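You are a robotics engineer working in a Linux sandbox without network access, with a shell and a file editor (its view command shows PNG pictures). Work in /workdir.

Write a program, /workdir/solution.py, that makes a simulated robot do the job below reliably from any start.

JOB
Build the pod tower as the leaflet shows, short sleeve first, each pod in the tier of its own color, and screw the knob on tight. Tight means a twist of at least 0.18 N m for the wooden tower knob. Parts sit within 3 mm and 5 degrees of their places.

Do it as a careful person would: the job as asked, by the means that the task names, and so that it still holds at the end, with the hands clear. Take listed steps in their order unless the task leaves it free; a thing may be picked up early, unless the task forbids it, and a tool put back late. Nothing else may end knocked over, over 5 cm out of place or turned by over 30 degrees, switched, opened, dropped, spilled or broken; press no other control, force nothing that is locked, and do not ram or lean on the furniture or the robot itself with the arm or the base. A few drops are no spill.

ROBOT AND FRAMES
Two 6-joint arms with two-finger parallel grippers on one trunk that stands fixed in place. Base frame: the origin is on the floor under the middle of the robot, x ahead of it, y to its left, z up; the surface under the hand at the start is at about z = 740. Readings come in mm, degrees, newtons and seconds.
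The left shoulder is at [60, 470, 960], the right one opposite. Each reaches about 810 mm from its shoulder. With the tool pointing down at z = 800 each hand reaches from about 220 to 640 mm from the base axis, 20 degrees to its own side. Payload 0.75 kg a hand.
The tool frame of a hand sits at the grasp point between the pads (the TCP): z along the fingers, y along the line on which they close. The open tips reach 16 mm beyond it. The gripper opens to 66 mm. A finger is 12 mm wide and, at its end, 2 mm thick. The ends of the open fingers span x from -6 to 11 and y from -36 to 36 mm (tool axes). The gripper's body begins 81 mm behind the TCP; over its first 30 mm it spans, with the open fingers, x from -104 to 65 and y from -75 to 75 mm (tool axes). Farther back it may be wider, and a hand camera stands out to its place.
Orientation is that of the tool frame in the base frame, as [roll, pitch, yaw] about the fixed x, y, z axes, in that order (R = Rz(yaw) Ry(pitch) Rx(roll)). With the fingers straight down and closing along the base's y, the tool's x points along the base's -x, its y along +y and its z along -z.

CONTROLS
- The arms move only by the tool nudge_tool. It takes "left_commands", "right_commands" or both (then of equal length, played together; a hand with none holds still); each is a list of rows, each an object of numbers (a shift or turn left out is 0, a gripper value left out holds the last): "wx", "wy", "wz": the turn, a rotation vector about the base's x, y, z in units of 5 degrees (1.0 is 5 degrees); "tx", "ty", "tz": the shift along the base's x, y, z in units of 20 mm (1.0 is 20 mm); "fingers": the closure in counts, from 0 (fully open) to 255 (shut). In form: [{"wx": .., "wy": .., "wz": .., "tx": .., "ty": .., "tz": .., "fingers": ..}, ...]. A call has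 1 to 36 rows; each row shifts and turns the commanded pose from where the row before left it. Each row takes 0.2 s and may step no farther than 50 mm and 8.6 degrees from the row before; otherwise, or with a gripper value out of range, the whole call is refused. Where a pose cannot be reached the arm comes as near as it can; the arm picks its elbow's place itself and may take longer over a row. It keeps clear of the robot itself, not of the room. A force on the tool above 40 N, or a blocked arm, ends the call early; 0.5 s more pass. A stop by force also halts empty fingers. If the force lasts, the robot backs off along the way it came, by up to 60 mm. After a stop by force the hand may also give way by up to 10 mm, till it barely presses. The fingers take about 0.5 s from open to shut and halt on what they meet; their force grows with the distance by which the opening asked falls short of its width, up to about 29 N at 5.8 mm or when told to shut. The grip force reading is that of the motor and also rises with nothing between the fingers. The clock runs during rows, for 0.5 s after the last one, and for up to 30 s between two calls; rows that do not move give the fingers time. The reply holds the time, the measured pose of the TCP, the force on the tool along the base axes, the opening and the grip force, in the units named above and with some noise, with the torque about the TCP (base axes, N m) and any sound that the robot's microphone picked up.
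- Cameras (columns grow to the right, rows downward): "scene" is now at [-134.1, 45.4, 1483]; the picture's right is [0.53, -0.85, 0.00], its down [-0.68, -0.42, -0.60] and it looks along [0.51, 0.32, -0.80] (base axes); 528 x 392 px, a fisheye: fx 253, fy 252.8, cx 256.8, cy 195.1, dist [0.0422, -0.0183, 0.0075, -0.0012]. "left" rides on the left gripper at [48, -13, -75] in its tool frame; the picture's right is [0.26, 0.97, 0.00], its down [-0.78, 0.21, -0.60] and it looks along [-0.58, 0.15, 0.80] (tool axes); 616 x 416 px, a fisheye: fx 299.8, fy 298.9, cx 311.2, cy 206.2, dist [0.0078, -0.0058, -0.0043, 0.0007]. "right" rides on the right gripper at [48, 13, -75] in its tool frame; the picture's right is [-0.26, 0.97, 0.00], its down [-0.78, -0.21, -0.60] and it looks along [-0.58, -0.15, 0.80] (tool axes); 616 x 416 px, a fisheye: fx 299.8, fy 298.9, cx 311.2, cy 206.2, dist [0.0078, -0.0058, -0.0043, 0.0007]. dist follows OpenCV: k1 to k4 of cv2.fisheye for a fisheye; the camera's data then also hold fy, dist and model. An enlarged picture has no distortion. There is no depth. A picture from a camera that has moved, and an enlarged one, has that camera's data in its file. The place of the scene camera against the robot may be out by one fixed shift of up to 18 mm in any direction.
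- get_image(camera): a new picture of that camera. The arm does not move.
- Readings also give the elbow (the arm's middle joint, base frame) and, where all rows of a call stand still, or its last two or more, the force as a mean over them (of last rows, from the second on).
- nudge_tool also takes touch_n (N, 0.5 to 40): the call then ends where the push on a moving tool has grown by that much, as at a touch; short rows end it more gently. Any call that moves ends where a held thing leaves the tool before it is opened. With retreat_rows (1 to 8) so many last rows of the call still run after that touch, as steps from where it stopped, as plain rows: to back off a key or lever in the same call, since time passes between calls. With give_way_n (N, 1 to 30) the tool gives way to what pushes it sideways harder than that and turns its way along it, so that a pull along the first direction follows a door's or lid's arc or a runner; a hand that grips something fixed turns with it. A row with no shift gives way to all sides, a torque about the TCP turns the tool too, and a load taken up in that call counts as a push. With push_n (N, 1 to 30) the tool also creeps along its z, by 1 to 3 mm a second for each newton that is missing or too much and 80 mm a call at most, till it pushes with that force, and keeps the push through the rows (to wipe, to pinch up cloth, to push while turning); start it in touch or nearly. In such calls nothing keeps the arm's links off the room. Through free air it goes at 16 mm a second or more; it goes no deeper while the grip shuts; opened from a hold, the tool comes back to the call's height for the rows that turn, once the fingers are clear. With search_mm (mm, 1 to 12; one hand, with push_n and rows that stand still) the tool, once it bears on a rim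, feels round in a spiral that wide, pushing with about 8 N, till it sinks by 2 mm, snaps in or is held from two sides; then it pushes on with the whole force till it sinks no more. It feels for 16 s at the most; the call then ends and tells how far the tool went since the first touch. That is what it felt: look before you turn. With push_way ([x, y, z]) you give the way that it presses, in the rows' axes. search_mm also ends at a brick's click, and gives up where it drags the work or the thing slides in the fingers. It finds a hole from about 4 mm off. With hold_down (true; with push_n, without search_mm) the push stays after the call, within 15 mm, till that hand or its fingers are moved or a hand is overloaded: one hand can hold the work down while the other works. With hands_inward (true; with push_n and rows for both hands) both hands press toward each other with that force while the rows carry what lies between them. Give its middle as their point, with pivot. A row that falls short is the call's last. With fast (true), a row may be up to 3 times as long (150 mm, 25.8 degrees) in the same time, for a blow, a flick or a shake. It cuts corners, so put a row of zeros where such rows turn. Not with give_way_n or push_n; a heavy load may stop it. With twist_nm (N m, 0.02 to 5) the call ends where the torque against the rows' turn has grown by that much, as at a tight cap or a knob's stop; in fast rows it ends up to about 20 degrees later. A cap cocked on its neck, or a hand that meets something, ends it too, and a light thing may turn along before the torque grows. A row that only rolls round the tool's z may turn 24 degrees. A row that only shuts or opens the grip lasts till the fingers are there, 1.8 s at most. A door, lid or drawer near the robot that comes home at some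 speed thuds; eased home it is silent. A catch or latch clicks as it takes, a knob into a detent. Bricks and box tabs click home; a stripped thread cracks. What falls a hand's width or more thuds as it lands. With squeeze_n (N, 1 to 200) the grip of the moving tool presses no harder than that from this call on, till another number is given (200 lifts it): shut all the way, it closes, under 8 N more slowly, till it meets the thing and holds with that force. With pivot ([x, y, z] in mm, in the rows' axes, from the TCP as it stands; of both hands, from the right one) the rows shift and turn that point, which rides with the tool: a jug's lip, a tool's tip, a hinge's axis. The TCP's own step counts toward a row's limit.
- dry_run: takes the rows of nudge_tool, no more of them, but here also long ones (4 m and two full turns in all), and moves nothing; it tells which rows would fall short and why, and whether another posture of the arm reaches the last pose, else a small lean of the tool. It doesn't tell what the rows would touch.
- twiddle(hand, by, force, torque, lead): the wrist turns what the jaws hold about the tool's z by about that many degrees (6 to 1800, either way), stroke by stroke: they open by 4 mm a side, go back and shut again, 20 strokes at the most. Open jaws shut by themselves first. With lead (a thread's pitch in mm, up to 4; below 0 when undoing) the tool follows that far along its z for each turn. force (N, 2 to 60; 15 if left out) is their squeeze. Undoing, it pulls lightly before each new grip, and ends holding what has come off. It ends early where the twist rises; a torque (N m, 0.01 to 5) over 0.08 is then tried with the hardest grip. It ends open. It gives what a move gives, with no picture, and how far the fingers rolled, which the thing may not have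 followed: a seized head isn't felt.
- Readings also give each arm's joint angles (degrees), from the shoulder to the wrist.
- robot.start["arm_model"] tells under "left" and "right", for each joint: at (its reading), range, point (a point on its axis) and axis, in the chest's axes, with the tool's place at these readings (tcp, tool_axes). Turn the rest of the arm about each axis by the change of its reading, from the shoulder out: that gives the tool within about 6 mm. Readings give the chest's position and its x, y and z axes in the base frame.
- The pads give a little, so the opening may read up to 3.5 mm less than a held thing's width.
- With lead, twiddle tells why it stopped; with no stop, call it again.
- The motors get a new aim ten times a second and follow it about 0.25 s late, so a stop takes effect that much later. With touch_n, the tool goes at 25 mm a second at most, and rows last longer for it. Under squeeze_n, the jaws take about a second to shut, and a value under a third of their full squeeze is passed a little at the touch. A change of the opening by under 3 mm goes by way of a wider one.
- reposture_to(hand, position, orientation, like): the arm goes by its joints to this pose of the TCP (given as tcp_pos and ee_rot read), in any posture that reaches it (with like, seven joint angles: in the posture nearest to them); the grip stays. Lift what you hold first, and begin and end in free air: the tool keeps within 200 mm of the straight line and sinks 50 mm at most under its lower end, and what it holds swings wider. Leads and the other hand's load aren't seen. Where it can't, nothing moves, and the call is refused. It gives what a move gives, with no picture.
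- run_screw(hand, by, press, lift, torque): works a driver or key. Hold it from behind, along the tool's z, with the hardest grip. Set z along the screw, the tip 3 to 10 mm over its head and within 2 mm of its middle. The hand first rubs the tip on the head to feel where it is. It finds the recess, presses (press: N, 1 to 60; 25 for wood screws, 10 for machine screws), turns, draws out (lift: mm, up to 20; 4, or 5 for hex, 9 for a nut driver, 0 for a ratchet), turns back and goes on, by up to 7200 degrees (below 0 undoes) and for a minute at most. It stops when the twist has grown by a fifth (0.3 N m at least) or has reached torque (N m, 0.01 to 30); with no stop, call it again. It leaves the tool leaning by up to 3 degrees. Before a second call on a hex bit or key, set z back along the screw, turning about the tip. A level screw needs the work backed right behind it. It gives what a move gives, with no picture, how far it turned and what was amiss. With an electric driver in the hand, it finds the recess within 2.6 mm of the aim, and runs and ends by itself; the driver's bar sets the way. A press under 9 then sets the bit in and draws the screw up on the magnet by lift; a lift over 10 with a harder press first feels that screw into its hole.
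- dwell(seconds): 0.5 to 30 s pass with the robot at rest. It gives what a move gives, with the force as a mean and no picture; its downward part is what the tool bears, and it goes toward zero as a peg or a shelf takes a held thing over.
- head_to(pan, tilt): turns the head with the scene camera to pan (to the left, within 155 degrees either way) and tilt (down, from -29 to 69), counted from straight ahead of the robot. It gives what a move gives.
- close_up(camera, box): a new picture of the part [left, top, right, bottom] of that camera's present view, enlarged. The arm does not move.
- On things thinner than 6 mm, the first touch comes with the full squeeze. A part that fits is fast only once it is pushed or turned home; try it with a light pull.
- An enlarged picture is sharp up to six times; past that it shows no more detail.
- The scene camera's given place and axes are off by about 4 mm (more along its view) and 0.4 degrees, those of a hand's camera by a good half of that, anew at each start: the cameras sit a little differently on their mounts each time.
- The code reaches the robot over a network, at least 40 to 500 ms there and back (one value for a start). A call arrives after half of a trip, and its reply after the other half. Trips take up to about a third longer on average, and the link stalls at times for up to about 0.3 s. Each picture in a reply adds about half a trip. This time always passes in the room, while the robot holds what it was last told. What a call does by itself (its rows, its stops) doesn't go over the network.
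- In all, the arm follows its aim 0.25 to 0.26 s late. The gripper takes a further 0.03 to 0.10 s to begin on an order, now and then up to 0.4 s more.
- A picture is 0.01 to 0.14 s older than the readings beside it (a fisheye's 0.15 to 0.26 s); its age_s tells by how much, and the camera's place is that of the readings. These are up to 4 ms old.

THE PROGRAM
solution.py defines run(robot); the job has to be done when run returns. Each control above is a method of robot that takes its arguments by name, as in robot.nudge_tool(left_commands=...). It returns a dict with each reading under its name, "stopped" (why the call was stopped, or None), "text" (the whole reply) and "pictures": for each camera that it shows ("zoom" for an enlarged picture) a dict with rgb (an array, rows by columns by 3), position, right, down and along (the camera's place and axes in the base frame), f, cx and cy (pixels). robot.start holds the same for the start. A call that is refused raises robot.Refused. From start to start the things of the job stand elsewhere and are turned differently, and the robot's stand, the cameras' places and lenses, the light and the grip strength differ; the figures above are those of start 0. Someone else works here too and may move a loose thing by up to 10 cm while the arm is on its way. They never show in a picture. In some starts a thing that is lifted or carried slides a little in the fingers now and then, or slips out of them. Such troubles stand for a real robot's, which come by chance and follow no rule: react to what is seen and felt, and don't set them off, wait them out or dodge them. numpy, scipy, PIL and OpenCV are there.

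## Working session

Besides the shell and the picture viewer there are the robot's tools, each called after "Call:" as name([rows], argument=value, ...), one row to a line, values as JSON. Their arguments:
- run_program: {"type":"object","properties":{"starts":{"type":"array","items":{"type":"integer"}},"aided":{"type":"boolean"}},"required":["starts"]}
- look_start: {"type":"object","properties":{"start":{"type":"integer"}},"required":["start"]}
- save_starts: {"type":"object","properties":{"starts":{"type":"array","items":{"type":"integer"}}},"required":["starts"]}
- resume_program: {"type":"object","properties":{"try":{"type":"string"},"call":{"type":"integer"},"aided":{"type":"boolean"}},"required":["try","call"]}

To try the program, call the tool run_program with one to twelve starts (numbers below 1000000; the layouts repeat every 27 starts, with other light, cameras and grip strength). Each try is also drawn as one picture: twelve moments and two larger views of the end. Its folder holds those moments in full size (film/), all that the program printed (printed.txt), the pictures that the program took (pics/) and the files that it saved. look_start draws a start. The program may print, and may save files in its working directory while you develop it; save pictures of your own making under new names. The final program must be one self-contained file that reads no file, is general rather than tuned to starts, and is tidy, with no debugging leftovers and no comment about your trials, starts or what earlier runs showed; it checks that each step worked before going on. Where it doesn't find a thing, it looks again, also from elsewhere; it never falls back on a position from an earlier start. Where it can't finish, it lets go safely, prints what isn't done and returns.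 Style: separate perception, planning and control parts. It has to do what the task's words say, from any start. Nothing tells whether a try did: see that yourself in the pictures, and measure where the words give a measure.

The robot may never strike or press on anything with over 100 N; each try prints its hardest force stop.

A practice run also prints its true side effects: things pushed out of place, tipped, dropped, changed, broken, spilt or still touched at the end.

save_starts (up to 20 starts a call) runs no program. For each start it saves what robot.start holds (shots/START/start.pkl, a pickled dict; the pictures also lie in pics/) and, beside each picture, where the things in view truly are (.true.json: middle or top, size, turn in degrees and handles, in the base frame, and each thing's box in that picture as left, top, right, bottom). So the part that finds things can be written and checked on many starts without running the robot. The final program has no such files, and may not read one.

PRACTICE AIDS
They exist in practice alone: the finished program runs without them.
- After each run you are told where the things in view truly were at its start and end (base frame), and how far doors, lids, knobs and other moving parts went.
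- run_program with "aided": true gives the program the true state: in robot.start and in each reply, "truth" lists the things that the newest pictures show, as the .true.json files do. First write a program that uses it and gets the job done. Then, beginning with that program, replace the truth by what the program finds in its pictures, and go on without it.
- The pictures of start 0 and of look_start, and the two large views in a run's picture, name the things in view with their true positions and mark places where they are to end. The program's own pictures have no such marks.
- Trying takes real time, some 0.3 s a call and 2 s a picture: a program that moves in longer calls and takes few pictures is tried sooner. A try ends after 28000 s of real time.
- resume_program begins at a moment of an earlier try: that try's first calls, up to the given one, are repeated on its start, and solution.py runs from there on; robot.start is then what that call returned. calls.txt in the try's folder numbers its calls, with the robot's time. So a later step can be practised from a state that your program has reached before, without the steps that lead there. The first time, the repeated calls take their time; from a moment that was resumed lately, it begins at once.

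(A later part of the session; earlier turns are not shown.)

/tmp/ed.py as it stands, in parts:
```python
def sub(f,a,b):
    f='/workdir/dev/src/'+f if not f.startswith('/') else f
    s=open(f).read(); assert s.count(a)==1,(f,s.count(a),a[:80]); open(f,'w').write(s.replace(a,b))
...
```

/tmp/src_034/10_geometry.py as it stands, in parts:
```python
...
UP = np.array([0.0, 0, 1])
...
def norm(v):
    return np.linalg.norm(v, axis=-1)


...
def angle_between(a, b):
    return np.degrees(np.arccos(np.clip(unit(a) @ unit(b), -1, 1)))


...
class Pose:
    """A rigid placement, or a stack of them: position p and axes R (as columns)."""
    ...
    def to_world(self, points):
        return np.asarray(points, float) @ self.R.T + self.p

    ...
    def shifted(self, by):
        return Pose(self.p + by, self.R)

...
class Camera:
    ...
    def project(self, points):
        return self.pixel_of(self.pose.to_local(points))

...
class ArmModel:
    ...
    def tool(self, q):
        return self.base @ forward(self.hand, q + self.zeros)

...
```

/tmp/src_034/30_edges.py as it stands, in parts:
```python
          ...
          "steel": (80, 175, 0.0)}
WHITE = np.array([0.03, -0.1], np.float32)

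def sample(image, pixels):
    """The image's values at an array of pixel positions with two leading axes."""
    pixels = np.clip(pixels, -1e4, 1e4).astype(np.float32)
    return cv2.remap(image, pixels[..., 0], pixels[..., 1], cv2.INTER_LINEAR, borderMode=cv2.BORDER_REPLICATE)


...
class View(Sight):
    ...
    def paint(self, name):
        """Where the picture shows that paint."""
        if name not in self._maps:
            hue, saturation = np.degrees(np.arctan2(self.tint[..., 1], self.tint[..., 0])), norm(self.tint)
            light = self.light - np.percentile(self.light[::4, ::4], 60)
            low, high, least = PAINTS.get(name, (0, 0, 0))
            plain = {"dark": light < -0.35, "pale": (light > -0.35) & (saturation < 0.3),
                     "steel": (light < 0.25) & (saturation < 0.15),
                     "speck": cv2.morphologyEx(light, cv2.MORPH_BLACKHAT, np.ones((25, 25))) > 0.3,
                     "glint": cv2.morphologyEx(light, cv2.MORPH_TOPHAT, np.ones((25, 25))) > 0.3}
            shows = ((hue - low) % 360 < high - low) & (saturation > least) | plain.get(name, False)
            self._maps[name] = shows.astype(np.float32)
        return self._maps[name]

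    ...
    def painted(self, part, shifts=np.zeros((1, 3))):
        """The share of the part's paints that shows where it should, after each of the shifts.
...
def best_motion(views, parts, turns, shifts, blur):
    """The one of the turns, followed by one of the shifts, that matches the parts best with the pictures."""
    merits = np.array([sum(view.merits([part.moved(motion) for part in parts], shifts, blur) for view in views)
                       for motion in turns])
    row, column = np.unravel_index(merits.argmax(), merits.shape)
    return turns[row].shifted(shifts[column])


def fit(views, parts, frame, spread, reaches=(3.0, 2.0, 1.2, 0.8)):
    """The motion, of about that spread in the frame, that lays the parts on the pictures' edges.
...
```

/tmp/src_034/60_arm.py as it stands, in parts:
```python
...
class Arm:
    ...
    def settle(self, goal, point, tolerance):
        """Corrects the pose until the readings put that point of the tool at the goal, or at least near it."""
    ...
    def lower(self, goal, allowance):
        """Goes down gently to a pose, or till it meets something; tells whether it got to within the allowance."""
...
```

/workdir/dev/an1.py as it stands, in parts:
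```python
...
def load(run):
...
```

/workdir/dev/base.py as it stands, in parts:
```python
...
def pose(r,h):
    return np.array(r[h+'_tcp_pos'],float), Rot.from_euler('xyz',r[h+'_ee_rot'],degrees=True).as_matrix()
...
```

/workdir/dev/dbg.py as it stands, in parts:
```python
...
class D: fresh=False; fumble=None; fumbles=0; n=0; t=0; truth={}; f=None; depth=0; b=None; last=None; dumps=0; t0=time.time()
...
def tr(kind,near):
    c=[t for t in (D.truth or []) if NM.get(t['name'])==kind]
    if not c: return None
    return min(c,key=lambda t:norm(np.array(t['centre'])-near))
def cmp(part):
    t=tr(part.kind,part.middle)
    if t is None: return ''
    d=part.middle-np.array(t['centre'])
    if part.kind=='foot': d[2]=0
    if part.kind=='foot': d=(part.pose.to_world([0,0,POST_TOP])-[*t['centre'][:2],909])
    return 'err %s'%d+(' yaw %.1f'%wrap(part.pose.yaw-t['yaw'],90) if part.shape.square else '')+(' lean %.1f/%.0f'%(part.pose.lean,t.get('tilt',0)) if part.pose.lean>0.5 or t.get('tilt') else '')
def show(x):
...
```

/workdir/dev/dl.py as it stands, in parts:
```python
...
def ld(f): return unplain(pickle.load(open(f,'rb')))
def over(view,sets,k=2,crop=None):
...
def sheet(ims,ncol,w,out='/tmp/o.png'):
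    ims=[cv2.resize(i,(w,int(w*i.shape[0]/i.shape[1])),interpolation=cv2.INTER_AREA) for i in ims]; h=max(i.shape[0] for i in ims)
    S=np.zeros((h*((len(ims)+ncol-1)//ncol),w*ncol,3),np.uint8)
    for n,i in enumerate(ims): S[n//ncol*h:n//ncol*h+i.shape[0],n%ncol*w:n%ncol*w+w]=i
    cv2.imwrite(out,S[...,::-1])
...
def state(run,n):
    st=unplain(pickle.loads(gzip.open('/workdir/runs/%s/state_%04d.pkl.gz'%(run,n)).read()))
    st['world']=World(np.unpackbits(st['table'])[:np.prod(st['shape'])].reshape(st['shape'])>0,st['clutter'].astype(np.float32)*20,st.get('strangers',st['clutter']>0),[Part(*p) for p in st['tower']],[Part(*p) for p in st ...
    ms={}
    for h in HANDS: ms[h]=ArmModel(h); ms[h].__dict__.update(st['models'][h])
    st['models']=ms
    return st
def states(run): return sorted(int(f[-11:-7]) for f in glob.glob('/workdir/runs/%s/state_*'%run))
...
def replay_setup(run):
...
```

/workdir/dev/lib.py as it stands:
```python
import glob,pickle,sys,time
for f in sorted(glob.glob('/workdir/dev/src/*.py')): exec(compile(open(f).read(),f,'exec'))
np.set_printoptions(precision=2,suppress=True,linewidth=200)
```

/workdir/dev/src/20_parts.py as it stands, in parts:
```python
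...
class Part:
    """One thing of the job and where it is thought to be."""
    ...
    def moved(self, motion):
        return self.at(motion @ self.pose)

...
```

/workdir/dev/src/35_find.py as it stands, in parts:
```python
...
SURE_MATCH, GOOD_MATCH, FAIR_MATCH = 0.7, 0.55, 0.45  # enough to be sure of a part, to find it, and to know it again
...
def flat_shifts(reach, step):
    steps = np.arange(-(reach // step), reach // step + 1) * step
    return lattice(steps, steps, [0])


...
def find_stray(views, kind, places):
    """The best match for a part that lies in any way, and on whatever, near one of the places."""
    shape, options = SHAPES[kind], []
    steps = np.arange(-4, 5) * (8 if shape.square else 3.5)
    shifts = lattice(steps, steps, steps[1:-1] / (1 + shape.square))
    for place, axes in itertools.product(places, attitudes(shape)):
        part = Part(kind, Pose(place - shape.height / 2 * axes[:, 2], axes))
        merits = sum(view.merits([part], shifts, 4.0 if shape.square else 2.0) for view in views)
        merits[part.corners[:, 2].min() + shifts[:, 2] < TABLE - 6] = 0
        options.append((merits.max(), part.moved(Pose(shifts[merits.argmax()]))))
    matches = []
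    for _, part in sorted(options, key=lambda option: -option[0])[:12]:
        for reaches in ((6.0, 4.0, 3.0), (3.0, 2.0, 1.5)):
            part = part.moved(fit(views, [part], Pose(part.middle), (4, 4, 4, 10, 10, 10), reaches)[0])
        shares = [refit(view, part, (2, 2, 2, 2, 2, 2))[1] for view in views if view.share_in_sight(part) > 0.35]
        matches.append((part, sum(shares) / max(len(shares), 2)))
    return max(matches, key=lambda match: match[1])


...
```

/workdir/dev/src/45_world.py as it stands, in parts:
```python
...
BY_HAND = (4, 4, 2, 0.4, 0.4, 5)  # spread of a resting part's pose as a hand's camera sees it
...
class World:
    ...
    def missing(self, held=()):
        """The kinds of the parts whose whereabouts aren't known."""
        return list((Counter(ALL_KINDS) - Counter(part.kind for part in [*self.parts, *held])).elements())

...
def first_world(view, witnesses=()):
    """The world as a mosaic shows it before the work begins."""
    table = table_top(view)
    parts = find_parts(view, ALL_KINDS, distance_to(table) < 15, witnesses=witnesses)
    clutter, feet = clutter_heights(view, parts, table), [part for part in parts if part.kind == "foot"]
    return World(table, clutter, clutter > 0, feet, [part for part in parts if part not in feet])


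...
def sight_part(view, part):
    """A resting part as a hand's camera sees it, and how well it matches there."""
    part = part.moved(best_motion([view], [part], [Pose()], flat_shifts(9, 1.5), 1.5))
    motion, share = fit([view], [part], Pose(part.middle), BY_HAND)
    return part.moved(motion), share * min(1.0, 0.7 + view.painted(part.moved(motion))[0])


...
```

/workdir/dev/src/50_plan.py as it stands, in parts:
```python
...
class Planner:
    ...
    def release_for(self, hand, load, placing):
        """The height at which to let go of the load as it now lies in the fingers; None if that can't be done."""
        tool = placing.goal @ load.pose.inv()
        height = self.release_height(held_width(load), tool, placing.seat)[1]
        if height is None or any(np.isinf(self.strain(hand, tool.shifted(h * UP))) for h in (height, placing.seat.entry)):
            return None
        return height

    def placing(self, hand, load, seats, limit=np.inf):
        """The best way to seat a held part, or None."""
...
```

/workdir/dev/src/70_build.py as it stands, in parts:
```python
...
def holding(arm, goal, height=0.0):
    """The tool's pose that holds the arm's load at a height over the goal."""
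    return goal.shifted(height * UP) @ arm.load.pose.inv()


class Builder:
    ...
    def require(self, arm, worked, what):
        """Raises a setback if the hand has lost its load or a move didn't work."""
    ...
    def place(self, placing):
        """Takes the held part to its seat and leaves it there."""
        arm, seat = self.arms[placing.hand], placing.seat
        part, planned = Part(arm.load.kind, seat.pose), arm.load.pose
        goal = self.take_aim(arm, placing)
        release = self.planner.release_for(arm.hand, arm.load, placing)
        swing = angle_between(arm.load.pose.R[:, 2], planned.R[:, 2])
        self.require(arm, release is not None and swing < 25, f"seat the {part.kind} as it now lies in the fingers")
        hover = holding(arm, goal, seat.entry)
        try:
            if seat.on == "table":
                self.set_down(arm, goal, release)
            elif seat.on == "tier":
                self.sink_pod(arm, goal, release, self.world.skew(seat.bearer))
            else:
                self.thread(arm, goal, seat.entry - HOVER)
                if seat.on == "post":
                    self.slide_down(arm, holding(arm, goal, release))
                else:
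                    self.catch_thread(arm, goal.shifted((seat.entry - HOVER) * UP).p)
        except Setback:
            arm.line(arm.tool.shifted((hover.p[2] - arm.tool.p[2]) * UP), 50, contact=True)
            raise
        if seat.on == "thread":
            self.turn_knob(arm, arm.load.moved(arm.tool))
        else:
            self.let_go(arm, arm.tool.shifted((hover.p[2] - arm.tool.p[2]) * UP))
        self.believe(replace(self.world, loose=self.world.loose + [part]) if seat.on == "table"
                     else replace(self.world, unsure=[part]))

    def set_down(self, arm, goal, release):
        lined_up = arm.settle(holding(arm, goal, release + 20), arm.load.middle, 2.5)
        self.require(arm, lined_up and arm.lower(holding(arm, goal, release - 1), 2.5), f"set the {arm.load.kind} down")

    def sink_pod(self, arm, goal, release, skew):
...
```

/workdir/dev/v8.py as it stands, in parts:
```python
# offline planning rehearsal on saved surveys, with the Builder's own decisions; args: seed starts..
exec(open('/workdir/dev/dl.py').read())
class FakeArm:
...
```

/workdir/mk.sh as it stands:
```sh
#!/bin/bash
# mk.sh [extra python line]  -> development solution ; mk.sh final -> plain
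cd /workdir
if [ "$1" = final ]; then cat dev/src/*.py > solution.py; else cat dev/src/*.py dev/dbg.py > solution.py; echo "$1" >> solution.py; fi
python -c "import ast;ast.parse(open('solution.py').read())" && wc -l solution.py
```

```bash
cd /workdir; head -24 runs/035_start124/log.txt | cut -c1-220; cat > /tmp/t20.py <<'EOF'
exec(open('/workdir/dev/dl.py').read())
import re
runs=sys.argv[1:]
for run in runs:
    t0=time.time()
    try: models,corr,ms,wit,_=replay_setup(run)
    except Exception as e: print(run,'ERR',e); continue
    t1=time.time(); w=first_world(ms[0](),wit)
    s=int(run.split('start')[1]); sts=states(run); truth=state(run,sts[0])['truth'] if sts else None
    bad=[]
    if truth:
        D.truth=truth; bad=[(show(p),cmp(p)) for p in w.parts if not tr(p.kind,p.middle) or norm((p.middle-tr(p.kind,p.middle)['centre'])[:2])>12]
    print(run,'missing',w.missing(),'bad',bad,'%.0f %.0f'%(t1-t0,time.time()-t1),flush=True)
EOF
ls runs | grep -E "^0(2[5-9]|3[0-4])" | wc -l;  ls -d runs/0*/pics | wc -l; ls -d runs/0*/pics | cut -d/ -f2 | tr '\n' ' '
```

```text
 270   573 square_up right P[398.3   1.8 786.9] t30 [-0.  1.  0.]
 273   582   sight_tower  => 0.59 tip moved [-0.6  0.6  1.2] yaw 0.0 err [ 4.7 -2.1  1.2] yaw -0.4 
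 274   585   settle  => True miss [ 1.1 -0.5 -0.3] 
 280   598 survey  => tower 7 loose 8 missing [] | foot err [ 4.8 -2.3  0. ] yaw -0.3 skews ['-0.5/-1.0'] (2s)
 280   598 pick T(long sleeve@[ 268.3 -109.7  740. ] tilt30 cost0.4 Pl(right post [395.8  72.7 806. ] rel0))
 284   612   sight_part long sleeve@[ 268.3 -109.7  740. ] => 0.84 moved [-1.2  0.6 -0.7] err [ 3.  -1.1 -0.7] 
 288   617   settle  => True miss [-0.7  0.  -0.6] 
 289   618   fingers  => 18.7 
 290   621 place Pl(right post [395.8  72.7 806. ] rel0)
 296   632   sight_load  => 0.91 moved [-1.8 -1.   0.8] turned [ 0.4  2.  -0.1] err [ 5.7 -0.  -0.7] lean 2.9/1 
 296   632   sight_tower  => 0.74 tip moved [0.2 0.3 2. ] yaw 0.6 err [ 5.  -1.9  2. ] yaw 0.3 
 300   638   glide  => True miss [-0.1 -0.1  0.2] 
 301   640   lower  => True miss [-0.  -0.1  1.1] F [0.2, 1.1, 1.2] 
 302   640   sight_load  => 0.90 moved [-0.   0.3 -0. ] turned [-0.1  0.   0. ] err [ 5.6 -0.1 -0.9] lean 0.9/3 
 304   648   lower  => True miss [0.3 1.5 1.6] F [1.7, 3.6, 3.7] 
 311   659   seating  => 0.94 moved [-0.1  0.4 -0.2] yaw -0.0 err [ 4.5 -2.8 -0.2] 
 311   659 survey  => tower 8 loose 7 missing [] | foot err [ 4.7 -2.1  0. ] yaw -0.3 skews ['-0.5/-1.0'] 
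 311   659 pick T(green tier@[ 529.6 -142.5  740. ] tilt30 cost0.9 Pl(right post [395.7  72.9 860. ] rel0))
 314   669   sight_part green tier@[ 529.6 -142.5  740. ] => 0.84 moved [0.  0.2 0.5] err [ 4.7 -2.3  0.5] yaw -0.4 
 320   676   settle  => True miss [ 0.4 -0.3 -0.3] 
 321   677   fingers  => 18.7 
 322   679 place Pl(right post [395.7  72.9 860. ] rel0)
 323   687 plan_setting_down  => Pl(right table [ 480. -160.  740.] rel0) 
 323   687 place Pl(right table [ 480. -160.  740.] rel0)
64
86
020_start0 020_start1 020_start2 020_start3 020_start4 020_start5 020_start6 020_start7 020_start8 020_start9 021_start10 021_start11 021_start12 021_start13 021_start14 021_start15 022_start1 023_start1 023_start2 023_start3 024_start2 025_start1 025_start2 025_start3 025_start4 025_start5 025_start6 026_start4 027_start10 027_start11 027_start12 027_start13 027_start14 027_start15 027_start2 027_start4 027_start6 027_start7 027_start8 027_start9 028_start16 028_start17 028_start18 028_start19 028_start20 028_start21 028_start22 028_start23 028_start24 028_start25 028_start26 029_start10 029_start2 029_start24 029_start25 029_start4 029_start7 029_start8 030_start100 030_start101 030_start102 030_start103 030_start104 030_start105 030_start106 030_start107 031_start108 031_start109 031_start110 031_start111 031_start112 031_start113 032_start114 032_start115 032_start116 032_start117 032_start118 032_start119 033_start0 034_start120 034_start121 034_start122 034_start123 034_start124 034_start125 035_start124 
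```

```bash
cd /workdir && rm -rf /tmp/src_036 && cp -r dev/src /tmp/src_036 && (nice -n 10 python /tmp/t20.py $(ls runs | grep -E "^0(2[7-9]|3[0-24])") > /tmp/t20.out 2>&1 &) ; ./mk.sh "LIMIT=3200"
```

```text
2671 solution.py
```

Call:
run_program(starts=[122,126,127,128,129,130], aided=true)

```text
start 122: the program ran to its end; ended at 1274 s after 546 calls; force stops 0; side effects: none; picture: runs/036_start122/film.png
truly, at the start (base frame, mm): pod tower foot middle [461.0, -52.0, 824.0], turned -93.0 degrees; short spacer sleeve middle [641.0, -179.0, 754.0], turned 19.0 degrees; red tower tier middle [541.0, 115.0, 752.0], turned -72.0 degrees; dark roast pod middle [659.0, 240.0, 762.0], turned -78.0 degrees; dark roast pod middle [350.0, -263.0, 762.0], turned 11.0 degrees; dark roast pod middle [408.0, -165.0, 762.0], turned -98.0 degrees; dark roast pod middle [314.0, 16.0, 762.0], turned 83.0 degrees; long spacer sleeve middle [311.0, -118.0, 767.0], turned 148.0 degrees; green tower tier middle [591.0, -316.0, 752.0], turned 1.0 degrees; decaf pod middle [576.0, -155.0, 762.0], turned -155.0 degrees; decaf pod middle [490.0, 305.0, 762.0], turned -100.0 degrees; decaf pod middle [369.0, 88.0, 762.0], turned 89.0 degrees; decaf pod middle [369.0, -360.0, 762.0], turned 135.0 degrees; brass ferrule middle [416.0, -242.0, 746.0], turned 2.0 degrees; wooden tower knob middle [606.0, -18.0, 757.0], turned -72.0 degrees; whole shallot middle [372.0, -551.0, 755.0], turned -20.0 degrees
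truly, at the end (base frame, mm): pod tower foot middle [420.0, -90.0, 824.0], turned -96.0 degrees; red tower tier middle [419.0, -90.0, 794.0], turned 174.0 degrees; dark roast pod middle [457.0, -61.0, 782.0], turned -130.0 degrees; dark roast pod middle [382.0, -120.0, 782.0], turned 72.0 degrees; dark roast pod middle [449.0, -128.0, 782.0], turned 107.0 degrees; dark roast pod middle [389.0, -53.0, 782.0], turned -153.0 degrees; long spacer sleeve middle [419.0, -90.0, 833.0], turned -116.0 degrees; green tower tier middle [419.0, -90.0, 872.0], turned -96.0 degrees; decaf pod middle [457.0, -60.0, 860.0], turned 168.0 degrees; decaf pod middle [449.0, -127.0, 860.0], turned 118.0 degrees; decaf pod middle [382.0, -121.0, 860.0], turned 67.0 degrees; decaf pod middle [389.0, -52.0, 860.0], turned -94.0 degrees; brass ferrule middle [420.0, -91.0, 890.0], turned -94.0 degrees; wooden tower knob middle [420.0, -90.0, 913.0], turned -77.0 degrees; whole shallot middle [372.0, -551.0, 755.0], turned -20.0 degrees; brown mailer left inner wall middle [443.0, -661.0, 741.0], turned to 0.0 degrees (shut 90.0, open 0.0)
truly, parts that move: brown mailer left inner wall turns from 90 (shut) to 0 (open) degrees: 0 at the start, 0 to 0 on the way, 0 at the end; brown mailer left front ear turns from 90 (shut) to 0 (open) degrees: -0 at the start, -0 to -0 on the way, -0 at the end
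The tower is built and the knob is tight.

start 126: the program ran to its end; ended at 1287 s after 593 calls; force stops 0; side effects: none; picture: runs/036_start126/film.png
truly, at the start (base frame, mm): pod tower foot middle [492.0, 89.0, 824.0], turned -87.0 degrees; short spacer sleeve middle [397.0, 63.0, 754.0], turned -107.0 degrees; red tower tier middle [526.0, 235.0, 752.0], turned -1.0 degrees; dark roast pod middle [383.0, 210.0, 762.0], turned 56.0 degrees; dark roast pod middle [332.0, -320.0, 762.0], turned -175.0 degrees; dark roast pod middle [306.0, -165.0, 762.0], turned 95.0 degrees; dark roast pod middle [414.0, 391.0, 762.0], turned -12.0 degrees; long spacer sleeve middle [401.0, 333.0, 767.0], turned 38.0 degrees; green tower tier middle [624.0, -141.0, 752.0], turned 164.0 degrees; decaf pod middle [304.0, 64.0, 762.0], turned -71.0 degrees; decaf pod middle [635.0, 307.0, 762.0], turned -76.0 degrees; decaf pod middle [623.0, 105.0, 762.0], turned -102.0 degrees; decaf pod middle [368.0, -90.0, 762.0], turned 0.0 degrees; brass ferrule middle [466.0, -84.0, 746.0], turned -54.0 degrees; wooden tower knob middle [371.0, 3.0, 757.0], turned -117.0 degrees; leaflet middle [790.0, 196.0, 873.0], turned -88.0 degrees
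truly, at the end (base frame, mm): pod tower foot middle [371.0, 76.0, 824.0], turned -86.0 degrees; red tower tier middle [370.0, 76.0, 794.0], turned 4.0 degrees; dark roast pod middle [333.0, 108.0, 782.0], turned -135.0 degrees; dark roast pod middle [338.0, 39.0, 782.0], turned -51.0 degrees; dark roast pod middle [406.0, 43.0, 782.0], turned -7.0 degrees; green tower tier middle [371.0, 77.0, 872.0], turned -177.0 degrees; decaf pod middle [339.0, 41.0, 860.0], turned -7.0 degrees; decaf pod middle [334.0, 108.0, 860.0], turned -105.0 degrees; decaf pod middle [403.0, 112.0, 860.0], turned 6.0 degrees; decaf pod middle [406.0, 44.0, 860.0], turned 63.0 degrees; brass ferrule middle [370.0, 76.0, 890.0], turned -95.0 degrees; wooden tower knob middle [371.0, 76.0, 913.0], turned -95.0 degrees; brown mailer left front ear middle [343.0, -584.0, 741.0], turned to -0.0 degrees (shut 90.0, open 0.0); whole shallot middle [372.0, -401.0, 755.0], turned -20.0 degrees; brown mailer left wall top middle [443.0, -545.0, 741.0], turned to 0.0 degrees (shut 90.0, open 0.0); brown mailer left outer wall middle [443.0, -580.0, 741.0], turned to 0.0 degrees (shut 90.0, open 0.0)
truly, parts that move: brown mailer left front ear turns from 90 (shut) to 0 (open) degrees: -0 at the start, -0 to -0 on the way, -0 at the end; brown mailer left wall top turns from 90 (shut) to 0 (open) degrees: 0 at the start, 0 to 0 on the way, 0 at the end; brown mailer left outer wall turns from 90 (shut) to 0 (open) degrees: 0 at the start, 0 to 0 on the way, 0 at the end
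Setback: the green pod is no longer where it was.
The tower is built and the knob is tight.

start 127: the program ran to its end; ended at 1269 s after 633 calls; force stops 0; side effects: none; picture: runs/036_start127/film.png
truly, at the start (base frame, mm): pod tower foot middle [566.0, -2.0, 824.0], turned -157.0 degrees; short spacer sleeve middle [397.0, -121.0, 754.0], turned -78.0 degrees; red tower tier middle [607.0, 167.0, 752.0], turned -82.0 degrees; dark roast pod middle [429.0, 151.0, 762.0], turned 62.0 degrees; dark roast pod middle [346.0, -184.0, 762.0], turned 19.0 degrees; dark roast pod middle [493.0, -139.0, 762.0], turned 104.0 degrees; dark roast pod middle [580.0, 297.0, 762.0], turned 149.0 degrees; long spacer sleeve middle [378.0, 21.0, 767.0], turned -126.0 degrees; green tower tier middle [618.0, -165.0, 752.0], turned 95.0 degrees; decaf pod middle [430.0, -224.0, 762.0], turned 172.0 degrees; decaf pod middle [376.0, 234.0, 762.0], turned 98.0 degrees; decaf pod middle [433.0, 329.0, 762.0], turned -120.0 degrees; decaf pod middle [507.0, -404.0, 762.0], turned -120.0 degrees; brass ferrule middle [416.0, -36.0, 746.0], turned 92.0 degrees; wooden tower knob middle [597.0, -353.0, 757.0], turned -173.0 degrees
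truly, at the end (base frame, mm): pod tower foot middle [405.0, 102.0, 824.0], turned -156.0 degrees; red tower tier middle [405.0, 103.0, 794.0], turned 114.0 degrees; dark roast pod middle [423.0, 147.0, 782.0], turned -113.0 degrees; dark roast pod middle [388.0, 58.0, 782.0], turned -92.0 degrees; dark roast pod middle [450.0, 86.0, 782.0], turned -142.0 degrees; dark roast pod middle [360.0, 120.0, 782.0], turned -82.0 degrees; green tower tier middle [405.0, 102.0, 872.0], turned 113.0 degrees; decaf pod middle [387.0, 58.0, 860.0], turned -27.0 degrees; decaf pod middle [361.0, 121.0, 860.0], turned 101.0 degrees; decaf pod middle [423.0, 147.0, 860.0], turned -143.0 degrees; decaf pod middle [450.0, 85.0, 860.0], turned 52.0 degrees; brass ferrule middle [405.0, 103.0, 890.0], turned 135.0 degrees; wooden tower knob middle [405.0, 102.0, 913.0], turned -56.0 degrees; whole shallot middle [422.0, -501.0, 755.0], turned -20.0 degrees; brown mailer left front ear middle [394.0, -684.0, 741.0], turned to -0.0 degrees (shut 90.0, open 0.0); brown mailer left inner wall middle [493.0, -611.0, 741.0], turned to 0.0 degrees (shut 90.0, open 0.0)
truly, parts that move: brown mailer left front ear turns from 90 (shut) to 0 (open) degrees: -0 at the start, -0 to -0 on the way, -0 at the end; brown mailer left inner wall turns from 90 (shut) to 0 (open) degrees: 0 at the start, 0 to 0 on the way, 0 at the end
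Setback: the red tier slipped out of the fingers.
Setback: the long sleeve slipped out of the fingers.
The tower is built and the knob is tight.

start 128: the program ran to its end; ended at 1516 s after 633 calls; force stops 0; side effects: none; picture: runs/036_start128/film.png
truly, at the start (base frame, mm): pod tower foot middle [542.0, 88.0, 824.0], turned 158.0 degrees; short spacer sleeve middle [385.0, 60.0, 754.0], turned -88.0 degrees; red tower tier middle [564.0, 253.0, 752.0], turned -92.0 degrees; dark roast pod middle [375.0, 159.0, 762.0], turned -19.0 degrees; dark roast pod middle [320.0, 65.0, 762.0], turned -179.0 degrees; dark roast pod middle [463.0, -111.0, 762.0], turned -145.0 degrees; dark roast pod middle [355.0, 311.0, 762.0], turned -67.0 degrees; long spacer sleeve middle [447.0, 277.0, 767.0], turned -43.0 degrees; green tower tier middle [601.0, -79.0, 752.0], turned -85.0 degrees; decaf pod middle [348.0, -78.0, 762.0], turned -36.0 degrees; decaf pod middle [642.0, 392.0, 762.0], turned 77.0 degrees; decaf pod middle [333.0, 419.0, 762.0], turned -75.0 degrees; decaf pod middle [383.0, -301.0, 762.0], turned 180.0 degrees; brass ferrule middle [319.0, -259.0, 746.0], turned 152.0 degrees; wooden tower knob middle [384.0, -154.0, 757.0], turned -107.0 degrees; whole shallot middle [372.0, -401.0, 755.0], turned -20.0 degrees
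truly, at the end (base frame, mm): pod tower foot middle [369.0, 78.0, 824.0], turned 156.0 degrees; red tower tier middle [369.0, 78.0, 794.0], turned -116.0 degrees; dark roast pod middle [354.0, 124.0, 782.0], turned 78.0 degrees; dark roast pod middle [384.0, 33.0, 782.0], turned 116.0 degrees; dark roast pod middle [323.0, 62.0, 782.0], turned -106.0 degrees; green tower tier middle [370.0, 78.0, 872.0], turned -26.0 degrees; decaf pod middle [385.0, 33.0, 860.0], turned 3.0 degrees; decaf pod middle [354.0, 123.0, 860.0], turned 32.0 degrees; decaf pod middle [415.0, 94.0, 860.0], turned 80.0 degrees; decaf pod middle [324.0, 62.0, 860.0], turned -42.0 degrees; brass ferrule middle [370.0, 78.0, 890.0], turned -111.0 degrees; wooden tower knob middle [370.0, 78.0, 913.0], turned -70.0 degrees; brown mailer left front ear middle [343.0, -584.0, 741.0], turned to -0.0 degrees (shut 90.0, open 0.0); whole shallot middle [372.0, -401.0, 755.0], turned -20.0 degrees; brown mailer left wall top middle [443.0, -545.0, 741.0], turned to 0.0 degrees (shut 90.0, open 0.0); brown mailer left inner wall middle [443.0, -511.0, 741.0], turned to 0.0 degrees (shut 90.0, open 0.0)
truly, parts that move: brown mailer left front ear turns from 90 (shut) to 0 (open) degrees: -0 at the start, -0 to -0 on the way, -0 at the end; brown mailer left wall top turns from 90 (shut) to 0 (open) degrees: 0 at the start, 0 to 0 on the way, 0 at the end; brown mailer left inner wall turns from 90 (shut) to 0 (open) degrees: 0 at the start, 0 to 0 on the way, 0 at the end
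Setback: the red pod slipped out of the fingers.
Setback: the green tier slipped out of the fingers.
Setback: the green pod is no longer where it was.
Setback: the ferrule slipped out of the fingers.
The tower is built and the knob is tight.

start 129: the program ran to its end; ended at 1614 s after 714 calls; force stops 0; side effects: none; picture: runs/036_start129/film.png
truly, at the start (base frame, mm): pod tower foot middle [560.0, 83.0, 824.0], turned 108.0 degrees; short spacer sleeve middle [393.0, 127.0, 754.0], turned 7.0 degrees; red tower tier middle [604.0, 307.0, 752.0], turned -79.0 degrees; dark roast pod middle [398.0, 283.0, 762.0], turned -4.0 degrees; dark roast pod middle [346.0, -228.0, 762.0], turned -59.0 degrees; dark roast pod middle [389.0, -308.0, 762.0], turned 35.0 degrees; dark roast pod middle [324.0, 78.0, 762.0], turned -138.0 degrees; long spacer sleeve middle [435.0, 104.0, 767.0], turned 95.0 degrees; green tower tier middle [568.0, -156.0, 752.0], turned -93.0 degrees; decaf pod middle [453.0, -45.0, 762.0], turned 3.0 degrees; decaf pod middle [346.0, 366.0, 762.0], turned 149.0 degrees; decaf pod middle [443.0, 214.0, 762.0], turned 11.0 degrees; decaf pod middle [616.0, -298.0, 762.0], turned -24.0 degrees; brass ferrule middle [363.0, -4.0, 746.0], turned -173.0 degrees; wooden tower knob middle [430.0, -169.0, 757.0], turned -46.0 degrees
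truly, at the end (base frame, mm): pod tower foot middle [374.0, -75.0, 824.0], turned 108.0 degrees; red tower tier middle [374.0, -74.0, 794.0], turned 17.0 degrees; dark roast pod middle [397.0, -31.0, 782.0], turned 68.0 degrees; dark roast pod middle [352.0, -116.0, 782.0], turned -117.0 degrees; dark roast pod middle [417.0, -96.0, 782.0], turned 17.0 degrees; dark roast pod middle [332.0, -53.0, 782.0], turned 121.0 degrees; green tower tier middle [373.0, -75.0, 872.0], turned -73.0 degrees; decaf pod middle [331.0, -52.0, 860.0], turned 21.0 degrees; decaf pod middle [415.0, -97.0, 860.0], turned -117.0 degrees; decaf pod middle [351.0, -118.0, 860.0], turned -166.0 degrees; decaf pod middle [396.0, -32.0, 860.0], turned 10.0 degrees; brass ferrule middle [374.0, -74.0, 890.0], turned 112.0 degrees; wooden tower knob middle [374.0, -75.0, 913.0], turned -149.0 degrees; whole shallot middle [372.0, -451.0, 755.0], turned -20.0 degrees; brown mailer left front ear middle [343.0, -634.0, 741.0], turned to -0.0 degrees (shut 90.0, open 0.0); brown mailer left inner wall middle [443.0, -561.0, 741.0], turned to 0.0 degrees (shut 90.0, open 0.0)
truly, parts that move: brown mailer left front ear turns from 90 (shut) to 0 (open) degrees: -0 at the start, -0 to -0 on the way, -0 at the end; brown mailer left inner wall turns from 90 (shut) to 0 (open) degrees: 0 at the start, 0 to 0 on the way, 0 at the end
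Setback: the red tier slipped out of the fingers.
Setback: the red tier slipped out of the fingers.
Setback: the ferrule is no longer where it was.
Setback: the ferrule is no longer where it was.
Setback: the ferrule slipped out of the fingers.
The tower is built and the knob is tight.

start 130: the program ran to its end; ended at 1458 s after 645 calls; force stops 0; side effects: none; picture: runs/036_start130/film.png
truly, at the start (base frame, mm): pod tower foot middle [549.0, 51.0, 824.0], turned 78.0 degrees; short spacer sleeve middle [288.0, 333.0, 754.0], turned 109.0 degrees; red tower tier middle [549.0, 231.0, 752.0], turned -90.0 degrees; dark roast pod middle [370.0, 460.0, 762.0], turned -122.0 degrees; dark roast pod middle [296.0, 25.0, 762.0], turned 87.0 degrees; dark roast pod middle [410.0, -199.0, 762.0], turned 163.0 degrees; dark roast pod middle [423.0, 340.0, 762.0], turned 176.0 degrees; long spacer sleeve middle [390.0, 129.0, 767.0], turned 108.0 degrees; green tower tier middle [569.0, -174.0, 752.0], turned -167.0 degrees; decaf pod middle [439.0, -107.0, 762.0], turned 122.0 degrees; decaf pod middle [295.0, 153.0, 762.0], turned -168.0 degrees; decaf pod middle [358.0, 239.0, 762.0], turned -116.0 degrees; decaf pod middle [311.0, -143.0, 762.0], turned -65.0 degrees; brass ferrule middle [357.0, 75.0, 746.0], turned 13.0 degrees; wooden tower knob middle [433.0, 23.0, 757.0], turned -70.0 degrees; whole shallot middle [322.0, -451.0, 755.0], turned -20.0 degrees
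truly, at the end (base frame, mm): pod tower foot middle [395.0, -76.0, 824.0], turned 76.0 degrees; short spacer sleeve middle [395.0, -76.0, 768.0], turned -84.0 degrees; red tower tier middle [395.0, -76.0, 794.0], turned -15.0 degrees; dark roast pod middle [354.0, -100.0, 782.0], turned 86.0 degrees; dark roast pod middle [371.0, -35.0, 782.0], turned 161.0 degrees; dark roast pod middle [419.0, -117.0, 782.0], turned 120.0 degrees; dark roast pod middle [437.0, -52.0, 782.0], turned -22.0 degrees; long spacer sleeve middle [394.0, -75.0, 833.0], turned -51.0 degrees; green tower tier middle [395.0, -75.0, 872.0], turned -106.0 degrees; decaf pod middle [418.0, -117.0, 860.0], turned 130.0 degrees; decaf pod middle [437.0, -52.0, 860.0], turned -79.0 degrees; decaf pod middle [372.0, -34.0, 860.0], turned 77.0 degrees; decaf pod middle [352.0, -98.0, 860.0], turned -95.0 degrees; brass ferrule middle [394.0, -75.0, 890.0], turned 83.0 degrees; wooden tower knob middle [395.0, -76.0, 913.0], turned -123.0 degrees; whole shallot middle [322.0, -451.0, 755.0], turned -20.0 degrees
Setback: could not set the green pod down.
Setback: could not set the green pod down.
Setback: could not set the green pod down.
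Setback: could not set the green pod down.
Setback: could not seat the short sleeve as it now lies in the fingers.
The tower is built and the knob is tight.
```

```bash
cd /workdir; grep -v "missing \[\] bad \[\]" /tmp/t20.out | grep -v Warn | cut -c1-200; wc -l /tmp/t20.out; awk '{print $NF}' /tmp/t20.out | sort -n | tail -2; grep -n -B9 -A3 "SETBACK" runs/036_start130/log.txt | cut -c1-190 | head -90
```

```text
027_start10 ERR list index out of range
Traceback (most recent call last):
  File "/tmp/t20.py", line 9, in <module>
    s=int(run.split('start')[1]); sts=states(run); truth=state(run,sts[0])['truth'] if sts else None
                                                         ~~~~~~~~~~~~~~~~~^^^^^^^^^
KeyError: 'truth'
6 /tmp/t20.out
range
~~~~~~~~~~~~~~~~~^^^^^^^^^
4-  50   166 pick T(green pod@[ 306.9 -143.4  740. ] tilt0 cost0.0 Pl(right table [ 300. -220.  740.] rel0))
5-  53   186   sight_part green pod@[ 306.9 -143.4  740. ] => 0.97 moved [-0.1  0.4  2.2] err [-4.2 -0.   2.2] 
6-  59   194   settle  => True miss [-0.1 -0.9  0.6] 
7-  60   196   fingers  => 44.5 
8-  61   198 place Pl(right table [ 300. -220.  740.] rel0)
9-  63   202   sight_load  => 0.92 moved [0.  0.2 0.4] turned [ 0.  -1.6 -0. ] err [-3.5  0.4  1.8] lean 1.3/0 
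10-  65   206   settle  => True miss [-0.   0.4  0.4] 
11-  66   209     STOP stopped in row 9 (right hand): the force on the tool changed by as much as was asked; the commanded pose now lies on the row's line, as far along as the tool got
12-  66   209   lower  => False miss [-1.  -0.9  2.9] F [0.2, 0.2, 3.8] 
13:  66   209   SETBACK could not set the green pod down
14-  71   217 survey  => tower 1 loose 13 missing [] | foot err [-5.7 -0.4 -0. ] yaw -0.0 skews [] change 1151 
15-  71   217 plan_setting_down  => Pl(right table [ 320. -220.  740.] rel0) 
16-  71   217 place Pl(right table [ 320. -220.  740.] rel0)
17-  73   226   sight_load  => 0.90 moved [-0.2 -0.3 -0.1] turned [-0.1  0.3 -0. ] err [-3.4 -0.3  2. ] lean 0.3/2 
18-  74   229   settle  => True miss [ 0.2 -0.7 -0.4] 
19-  77   235     STOP stopped in row 6 (right hand): the force on the tool changed by as much as was asked; the commanded pose now lies on the row's line, as far along as the tool got
20-  77   235   lower  => False miss [2.7 3.  2.6] F [-1.4, -1.3, 2.6] 
21:  77   235   SETBACK could not set the green pod down
22-  82   244 survey  => tower 1 loose 13 missing [] | foot err [-5.6 -0.4 -0. ] yaw -0.0 skews [] change 1151 
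23-  82   244 plan_setting_down  => Pl(right table [ 320. -220.  740.] rel0) 
24-  82   244 place Pl(right table [ 320. -220.  740.] rel0)
25-  84   252   sight_load  => 0.93 moved [-0.6 -0.1  0.2] turned [ 0.1 -1.8 -0. ] err [-3.1  0.3  1.4] lean 1.6/2 
26-  85   255   settle  => True miss [1.  0.4 0.2] 
27-  86   258     STOP stopped in row 9 (right hand): the force on the tool changed by as much as was asked; the commanded pose now lies on the row's line, as far along as the tool got
28-  86   258   lower  => False miss [ 0.5 -0.5  3.3] F [-1.0, -1.4, 2.2] 
29:  86   258   SETBACK could not set the green pod down
30-  91   266 survey  => tower 1 loose 13 missing [] | foot err [-5.7 -0.4 -0. ] yaw 0.0 skews [] change 1151 
31-  91   266 plan_setting_down  => Pl(right table [ 320. -220.  740.] rel0) 
32-  91   266 place Pl(right table [ 320. -220.  740.] rel0)
--
39- 102   295 plan_nearing  => T(green pod@[ 435.2 -107.6  740. ] tilt0 cost0.1 Pl(right table [ 460. -280.  740.] rel0)) 
40- 102   295 pick T(green pod@[ 435.2 -107.6  740. ] tilt0 cost0.1 Pl(right table [ 460. -280.  740.] rel0))
41- 105   304   sight_part green pod@[ 435.2 -107.6  740. ] => 0.97 moved [ 0.6 -0.3  1.9] err [-3.2 -0.8  1.9] 
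42- 109   310   settle  => True miss [ 0.7  0.6 -0.5] 
43- 110   312   fingers  => 44.5 
44- 111   314 place Pl(right table [ 460. -280.  740.] rel0)
45- 113   318   sight_load  => 0.91 moved [-0.8 -0.4  0. ] turned [-0.  -1.9 -0. ] err [-3.6  0.   2.1] lean 2.2/1 
46- 114   322   settle  => True miss [ 1.1 -1.   0.3] 
47- 117   326   lower  => False miss [0.6 0.8 2.6] F [-6.2, -3.4, 19.1] 
48: 117   326   SETBACK could not set the green pod down
49- 122   335 survey  => tower 1 loose 13 missing [] | foot err [-5.7 -0.4 -0. ] yaw 0.0 skews [] change 4114 
50- 122   335 plan_setting_down  => Pl(right table [ 460. -280.  740.] rel0) 
51- 122   335 place Pl(right table [ 460. -280.  740.] rel0)
--
73- 168   447 survey  => tower 1 loose 14 missing [] | foot err [-3.9  0.3 -0. ] yaw -0.3 skews [] change 9262 
74- 168   447 choose_site  => Site([389.1 -71.7 740. ] None []) 
75- 168   447 pick T(short sleeve@[283.7 333.3 740. ] tilt25 cost2.8 Pl(left post [389.1 -71.7 754. ] rel47))
76- 171   458   sight_part short sleeve@[283.7 333.3 740. ] => 0.90 moved [ 0.4 -0.6 -1.1] err [-3.9 -0.2 -1.1] 
77- 174   463   settle  => True miss [-0.7  0.2  0.1] 
78- 175   464   fingers  => 19.3 
79- 176   466 place Pl(left post [389.1 -71.7 754. ] rel47)
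80- 182   477   sight_load  => 0.95 moved [ 0.3  0.4 -0.5] turned [-0.  -1.3  0. ] err [-4.4  0.6  0.2] lean 1.3/0 
81- 182   477   sight_tower  => 0.88 tip moved [ 0.   1.  -0.6] yaw 0.1 err [-3.9  1.3 -0.6] yaw -0.2 
82: 182   477   SETBACK could not seat the short sleeve as it now lies in the fingers
83- 186   484 survey  => tower 1 loose 13 missing [] | foot err [-3.9  0.3 -0. ] yaw -0.3 skews [] change 9262 
84- 186   484 plan_setting_down  => Pl(left table [260. -40. 740.] rel0) 
85- 186   484 place Pl(left table [260. -40. 740.] rel0)
```

```bash
cd /workdir && grep -B4 -A7 "SETBACK the ferrule is no" runs/036_start129/log.txt | cut -c1-230 | head -50; grep -c square_up runs/036*/log.txt; grep -h "END" runs/036*/log.txt
```

```text
 537  1219 survey  => tower 13 loose 2 missing [] | foot err [ 0.2  1.5 -0. ] yaw -0.1 skews ['0.5/-1.0', '-0.7/0.0'] (2s)
 537  1219 pick T(ferrule@[ 457.7 -359.4  740. ] tilt20 cost0.2 Pl(right post [374.2 -73.5 884. ] rel0))
 540  1231   sight_part ferrule@[ 457.7 -359.4  740. ] => 0.36 moved [ 4.8  8.5 -0.1] err [ 4.5 10.1 -0.1] 
 540  1231   doubt ferrule@[ 457.7 -359.4  740. ]
 540  1231   SETBACK the ferrule is no longer where it was
 544  1239 survey  => tower 13 loose 2 missing [] | foot err [ 0.2  1.5 -0. ] yaw 0.1 skews ['0.4/-1.0', '-0.9/0.0'] change 486 (2s)
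 544  1239 pick T(ferrule@[ 457.6 -359.3  740. ] tilt20 cost0.4 Pl(right post [374.2 -73.5 884. ] rel0))
 547  1252   sight_part ferrule@[ 457.6 -359.3  740. ] => 0.32 moved [ 5.7  5.1 -0.2] err [ 5.3  6.8 -0.2] 
 547  1252   doubt ferrule@[ 457.6 -359.3  740. ]
 547  1252   SETBACK the ferrule is no longer where it was
 551  1260 survey  => tower 13 loose 2 missing [] | foot err [ 0.2  1.6 -0. ] yaw 0.2 skews ['0.2/-1.0', '-1.0/0.0'] change 499 (2s)
 551  1260 pick T(ferrule@[ 457.7 -359.5  740. ] tilt20 cost0.5 Pl(right post [374.2 -73.4 884. ] rel0))
 554  1270   sight_part ferrule@[ 457.7 -359.5  740. ] => 0.90 moved [ 2.  -0.6 -2.3] err [ 1.7  0.9 -2.3] 
 556  1274   settle  => True miss [-0.4 -0.4 -0.4] 
 557  1276   fingers  => 26.8 
 558  1278 place Pl(right post [374.2 -73.4 884. ] rel0)
 559  1283   STOP stopped in row 22 (right hand): the held thing left the tool; the commanded pose is now the measured one
runs/036_start122/log.txt:0
runs/036_start126/log.txt:0
runs/036_start127/log.txt:0
runs/036_start128/log.txt:0
runs/036_start129/log.txt:0
runs/036_start130/log.txt:0
 546  1272 END real 1587 cpu 89 mem 391
 593  1286 END real 1619 cpu 95 mem 431
 633  1268 END real 1660 cpu 115 mem 411
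 633  1514 END real 1877 cpu 111 mem 418
 714  1613 END real 2119 cpu 323 mem 442
 645  1457 END real 1887 cpu 106 mem 380
```

```bash
cd /workdir && cat > /tmp/t21.py <<'EOF'
exec(open('/workdir/dev/dl.py').read())
ims=[]
for n in (540,547,554):
    (v,p),r,truth=ld('runs/036_start129/part_%04d.pkl'%n)
    ims.append(over(v,[([p],(255,255,0)),([r[0]],(255,0,255))],4,60))
    m,s=fit([v],[p],Pose(p.middle),BY_HAND); print(n,r[1],s,p.moved(m).pose.p-p.pose.p,v.painted(p.moved(m)),v.painted(r[0]))
    px=v.camera.project(p.pose.to_world(p.shape.spots['brass'][:12])); t=sample(v.tint,px[None])[0]; print(np.degrees(np.arctan2(t[:,1],t[:,0])).round(),norm(t).round(2))
sheet(ims,3,420)
EOF
python /tmp/t21.py; sed -i 's/truth=state(run,sts\[0\])\[.truth.\] if sts else None/truth=state(run,sts[0]).get("truth") if sts else None/' /tmp/t20.py; ls runs/027_start10/pics | head -30 | tr '\n' ' '; cat /tmp/t20.out | head -3; ls runs/028_start16 | head -3; ls runs/030_start100 | grep -c state
```

```text
540 0.3551676778561312 0.9672131147540983 [ 0.  -1.  -1.4] [0.] [0.6]
[ 110.  124. -154. -127. -124.  171.  129.  116.  117.  133.  155.  121.] [0.1 0.1 0.  0.1 0.1 0.  0.1 0.1 0.1 0.  0.  0.1]
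547 0.31806864482993297 0.950308851635678 [-0.1 -1.1 -1.7] [0.] [0.5]
[-113. -129. -149. -169. -110. -103. -102. -101. -108. -122. -127. -119.] [0.1 0.1 0.  0.  0.1 0.1 0.2 0.2 0.1 0.1 0.1 0.1]
554 0.9036049264614519 0.8878448748387799 [ 1.7 -0.5 -2. ] [1.] [1.]
[-74. -74. -74. -74. -74. -74. -74. -74. -74. -74. -75. -74.] [0.8 0.8 0.8 0.8 0.8 0.8 0.8 0.8 0.8 0.8 0.8 0.8]
000_left.json 000_left.png 000_right.json 000_right.png 000_scene.json 000_scene.png 001_left.json 001_left.png 002_right.json 002_right.png 009_scene.json 009_scene.png 010_zoom.json 010_zoom.png 011_zoom.json 011_zoom.png 012_zoom.json 012_zoom.png 015_left.json 015_left.png 018_left.json 018_left.png 021_left.json 021_left.png 024_left.json 024_left.png 027_left.json 027_left.png 033_left.json 033_left.png 027_start10 ERR list index out of range
Traceback (most recent call last):
  File "/tmp/t20.py", line 9, in <module>
calls.txt
film
film.png
21
```

View /tmp/o.png

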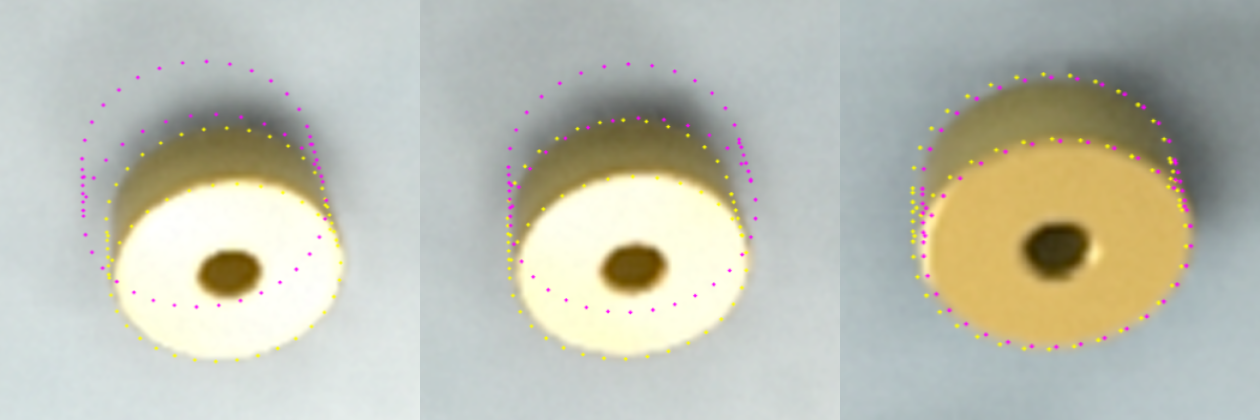

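```bash
cd /workdir && cat > /tmp/e3.py <<'EOF'
exec(open('/tmp/ed.py').read())
sub('30_edges.py','''                     "steel": (light < 0.25) & (saturation < 0.15),
''','''                     "steel": (light < 0.25) & (saturation < 0.15), "brass": self.camera.rgb[..., 0] > GLARE,
''')
sub('30_edges.py','''WHITE = np''','''GLARE = 245  # polished metal may mirror a lamp, and then shows no colour
WHITE = np''')
sub('45_world.py','''    part = part.moved(best_motion([view], [part], [Pose()], flat_shifts(9, 1.5), 1.5))
    motion, share = fit([view], [part], Pose(part.middle), BY_HAND)
    return part.moved(motion), share * min(1.0, 0.7 + view.painted(part.moved(motion))[0])
''','''    matches = []
    for reach in (3, 9):
        guess = part.moved(best_motion([view], [part], [Pose()], flat_shifts(reach, 1.5), 1.5))
        motion, share = fit([view], [guess], Pose(guess.middle), BY_HAND)
        matches.append((guess.moved(motion), share * min(1.0, 0.7 + view.painted(guess.moved(motion))[0])))
    return max(matches, key=lambda match: match[1])
''')
sub('70_build.py','''        lined_up = arm.settle(holding(arm, goal, release + 20), arm.load.middle, 2.5)
        self.require(arm, lined_up and arm.lower(holding(arm, goal, release - 1), 2.5), f"set the {arm.load.kind} down")
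''','''        low = holding(arm, goal, release - 1)
        if arm.settle(low.shifted(21 * UP), arm.load.middle, 2.5):
            arm.lower(low, 3.2)
        self.require(arm, arm.tool.p[2] < low.p[2] + 6, f"set the {arm.load.kind} down")
''')
sub('70_build.py','''        release = self.planner.release_for(arm.hand, arm.load, placing)
        swing = angle_between(arm.load.pose.R[:, 2], planned.R[:, 2])
''','''        swing = angle_between(arm.load.pose.R[:, 2], planned.pose.R[:, 2])
        release = self.planner.release_for(arm.hand, arm.load, placing)
        if release is None and swing < 3 and norm(arm.load.middle - planned.middle) < 2:
            release = placing.release
''')
sub('70_build.py','Part(arm.load.kind, seat.pose), arm.load.pose','Part(arm.load.kind, seat.pose), arm.load')
EOF
python /tmp/e3.py; cat > /tmp/t22.py <<'EOF'
exec(open('/workdir/dev/dl.py').read())
n=0
for f in sorted(glob.glob('runs/03[0126]*/part_*.pkl')):
    (v,p),r,truth=ld(f); r2=sight_part(v,p); n+=1
    if norm(r2[0].middle-r[0].middle)>1.0 or (r[1]>FAIR_MATCH)!=(r2[1]>FAIR_MATCH):
        D.truth=truth; print(f[5:],p.kind,'%.2f %.2f'%(r[1],r2[1]),cmp(r[0]),'|',cmp(r2[0]))
print(n)
EOF
(python /tmp/t20.py $(ls runs | grep -E "^0(2[89]|3[0-246])") > /tmp/t20.out 2>&1 &) ; python /tmp/t22.py
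```

```text
031_start110/part_0364.pkl green pod 0.06 0.07 err [-48.7 -77.6   0.1] | err [-55.1 -70.1   1.1]
032_start115/part_0484.pkl knob 0.00 0.00 err [ 124.6   -0.3 -138.5] lean 135.0/90 | err [ 123.1    2.7 -138.5] lean 135.0/90
036_start129/part_0540.pkl ferrule 0.36 0.97 err [ 4.5 10.1 -0.1] | err [-0.3  0.6 -1.3]
036_start129/part_0547.pkl ferrule 0.32 0.93 err [ 5.3  6.8 -0.2] | err [-0.4  0.6 -1.6]
440
```

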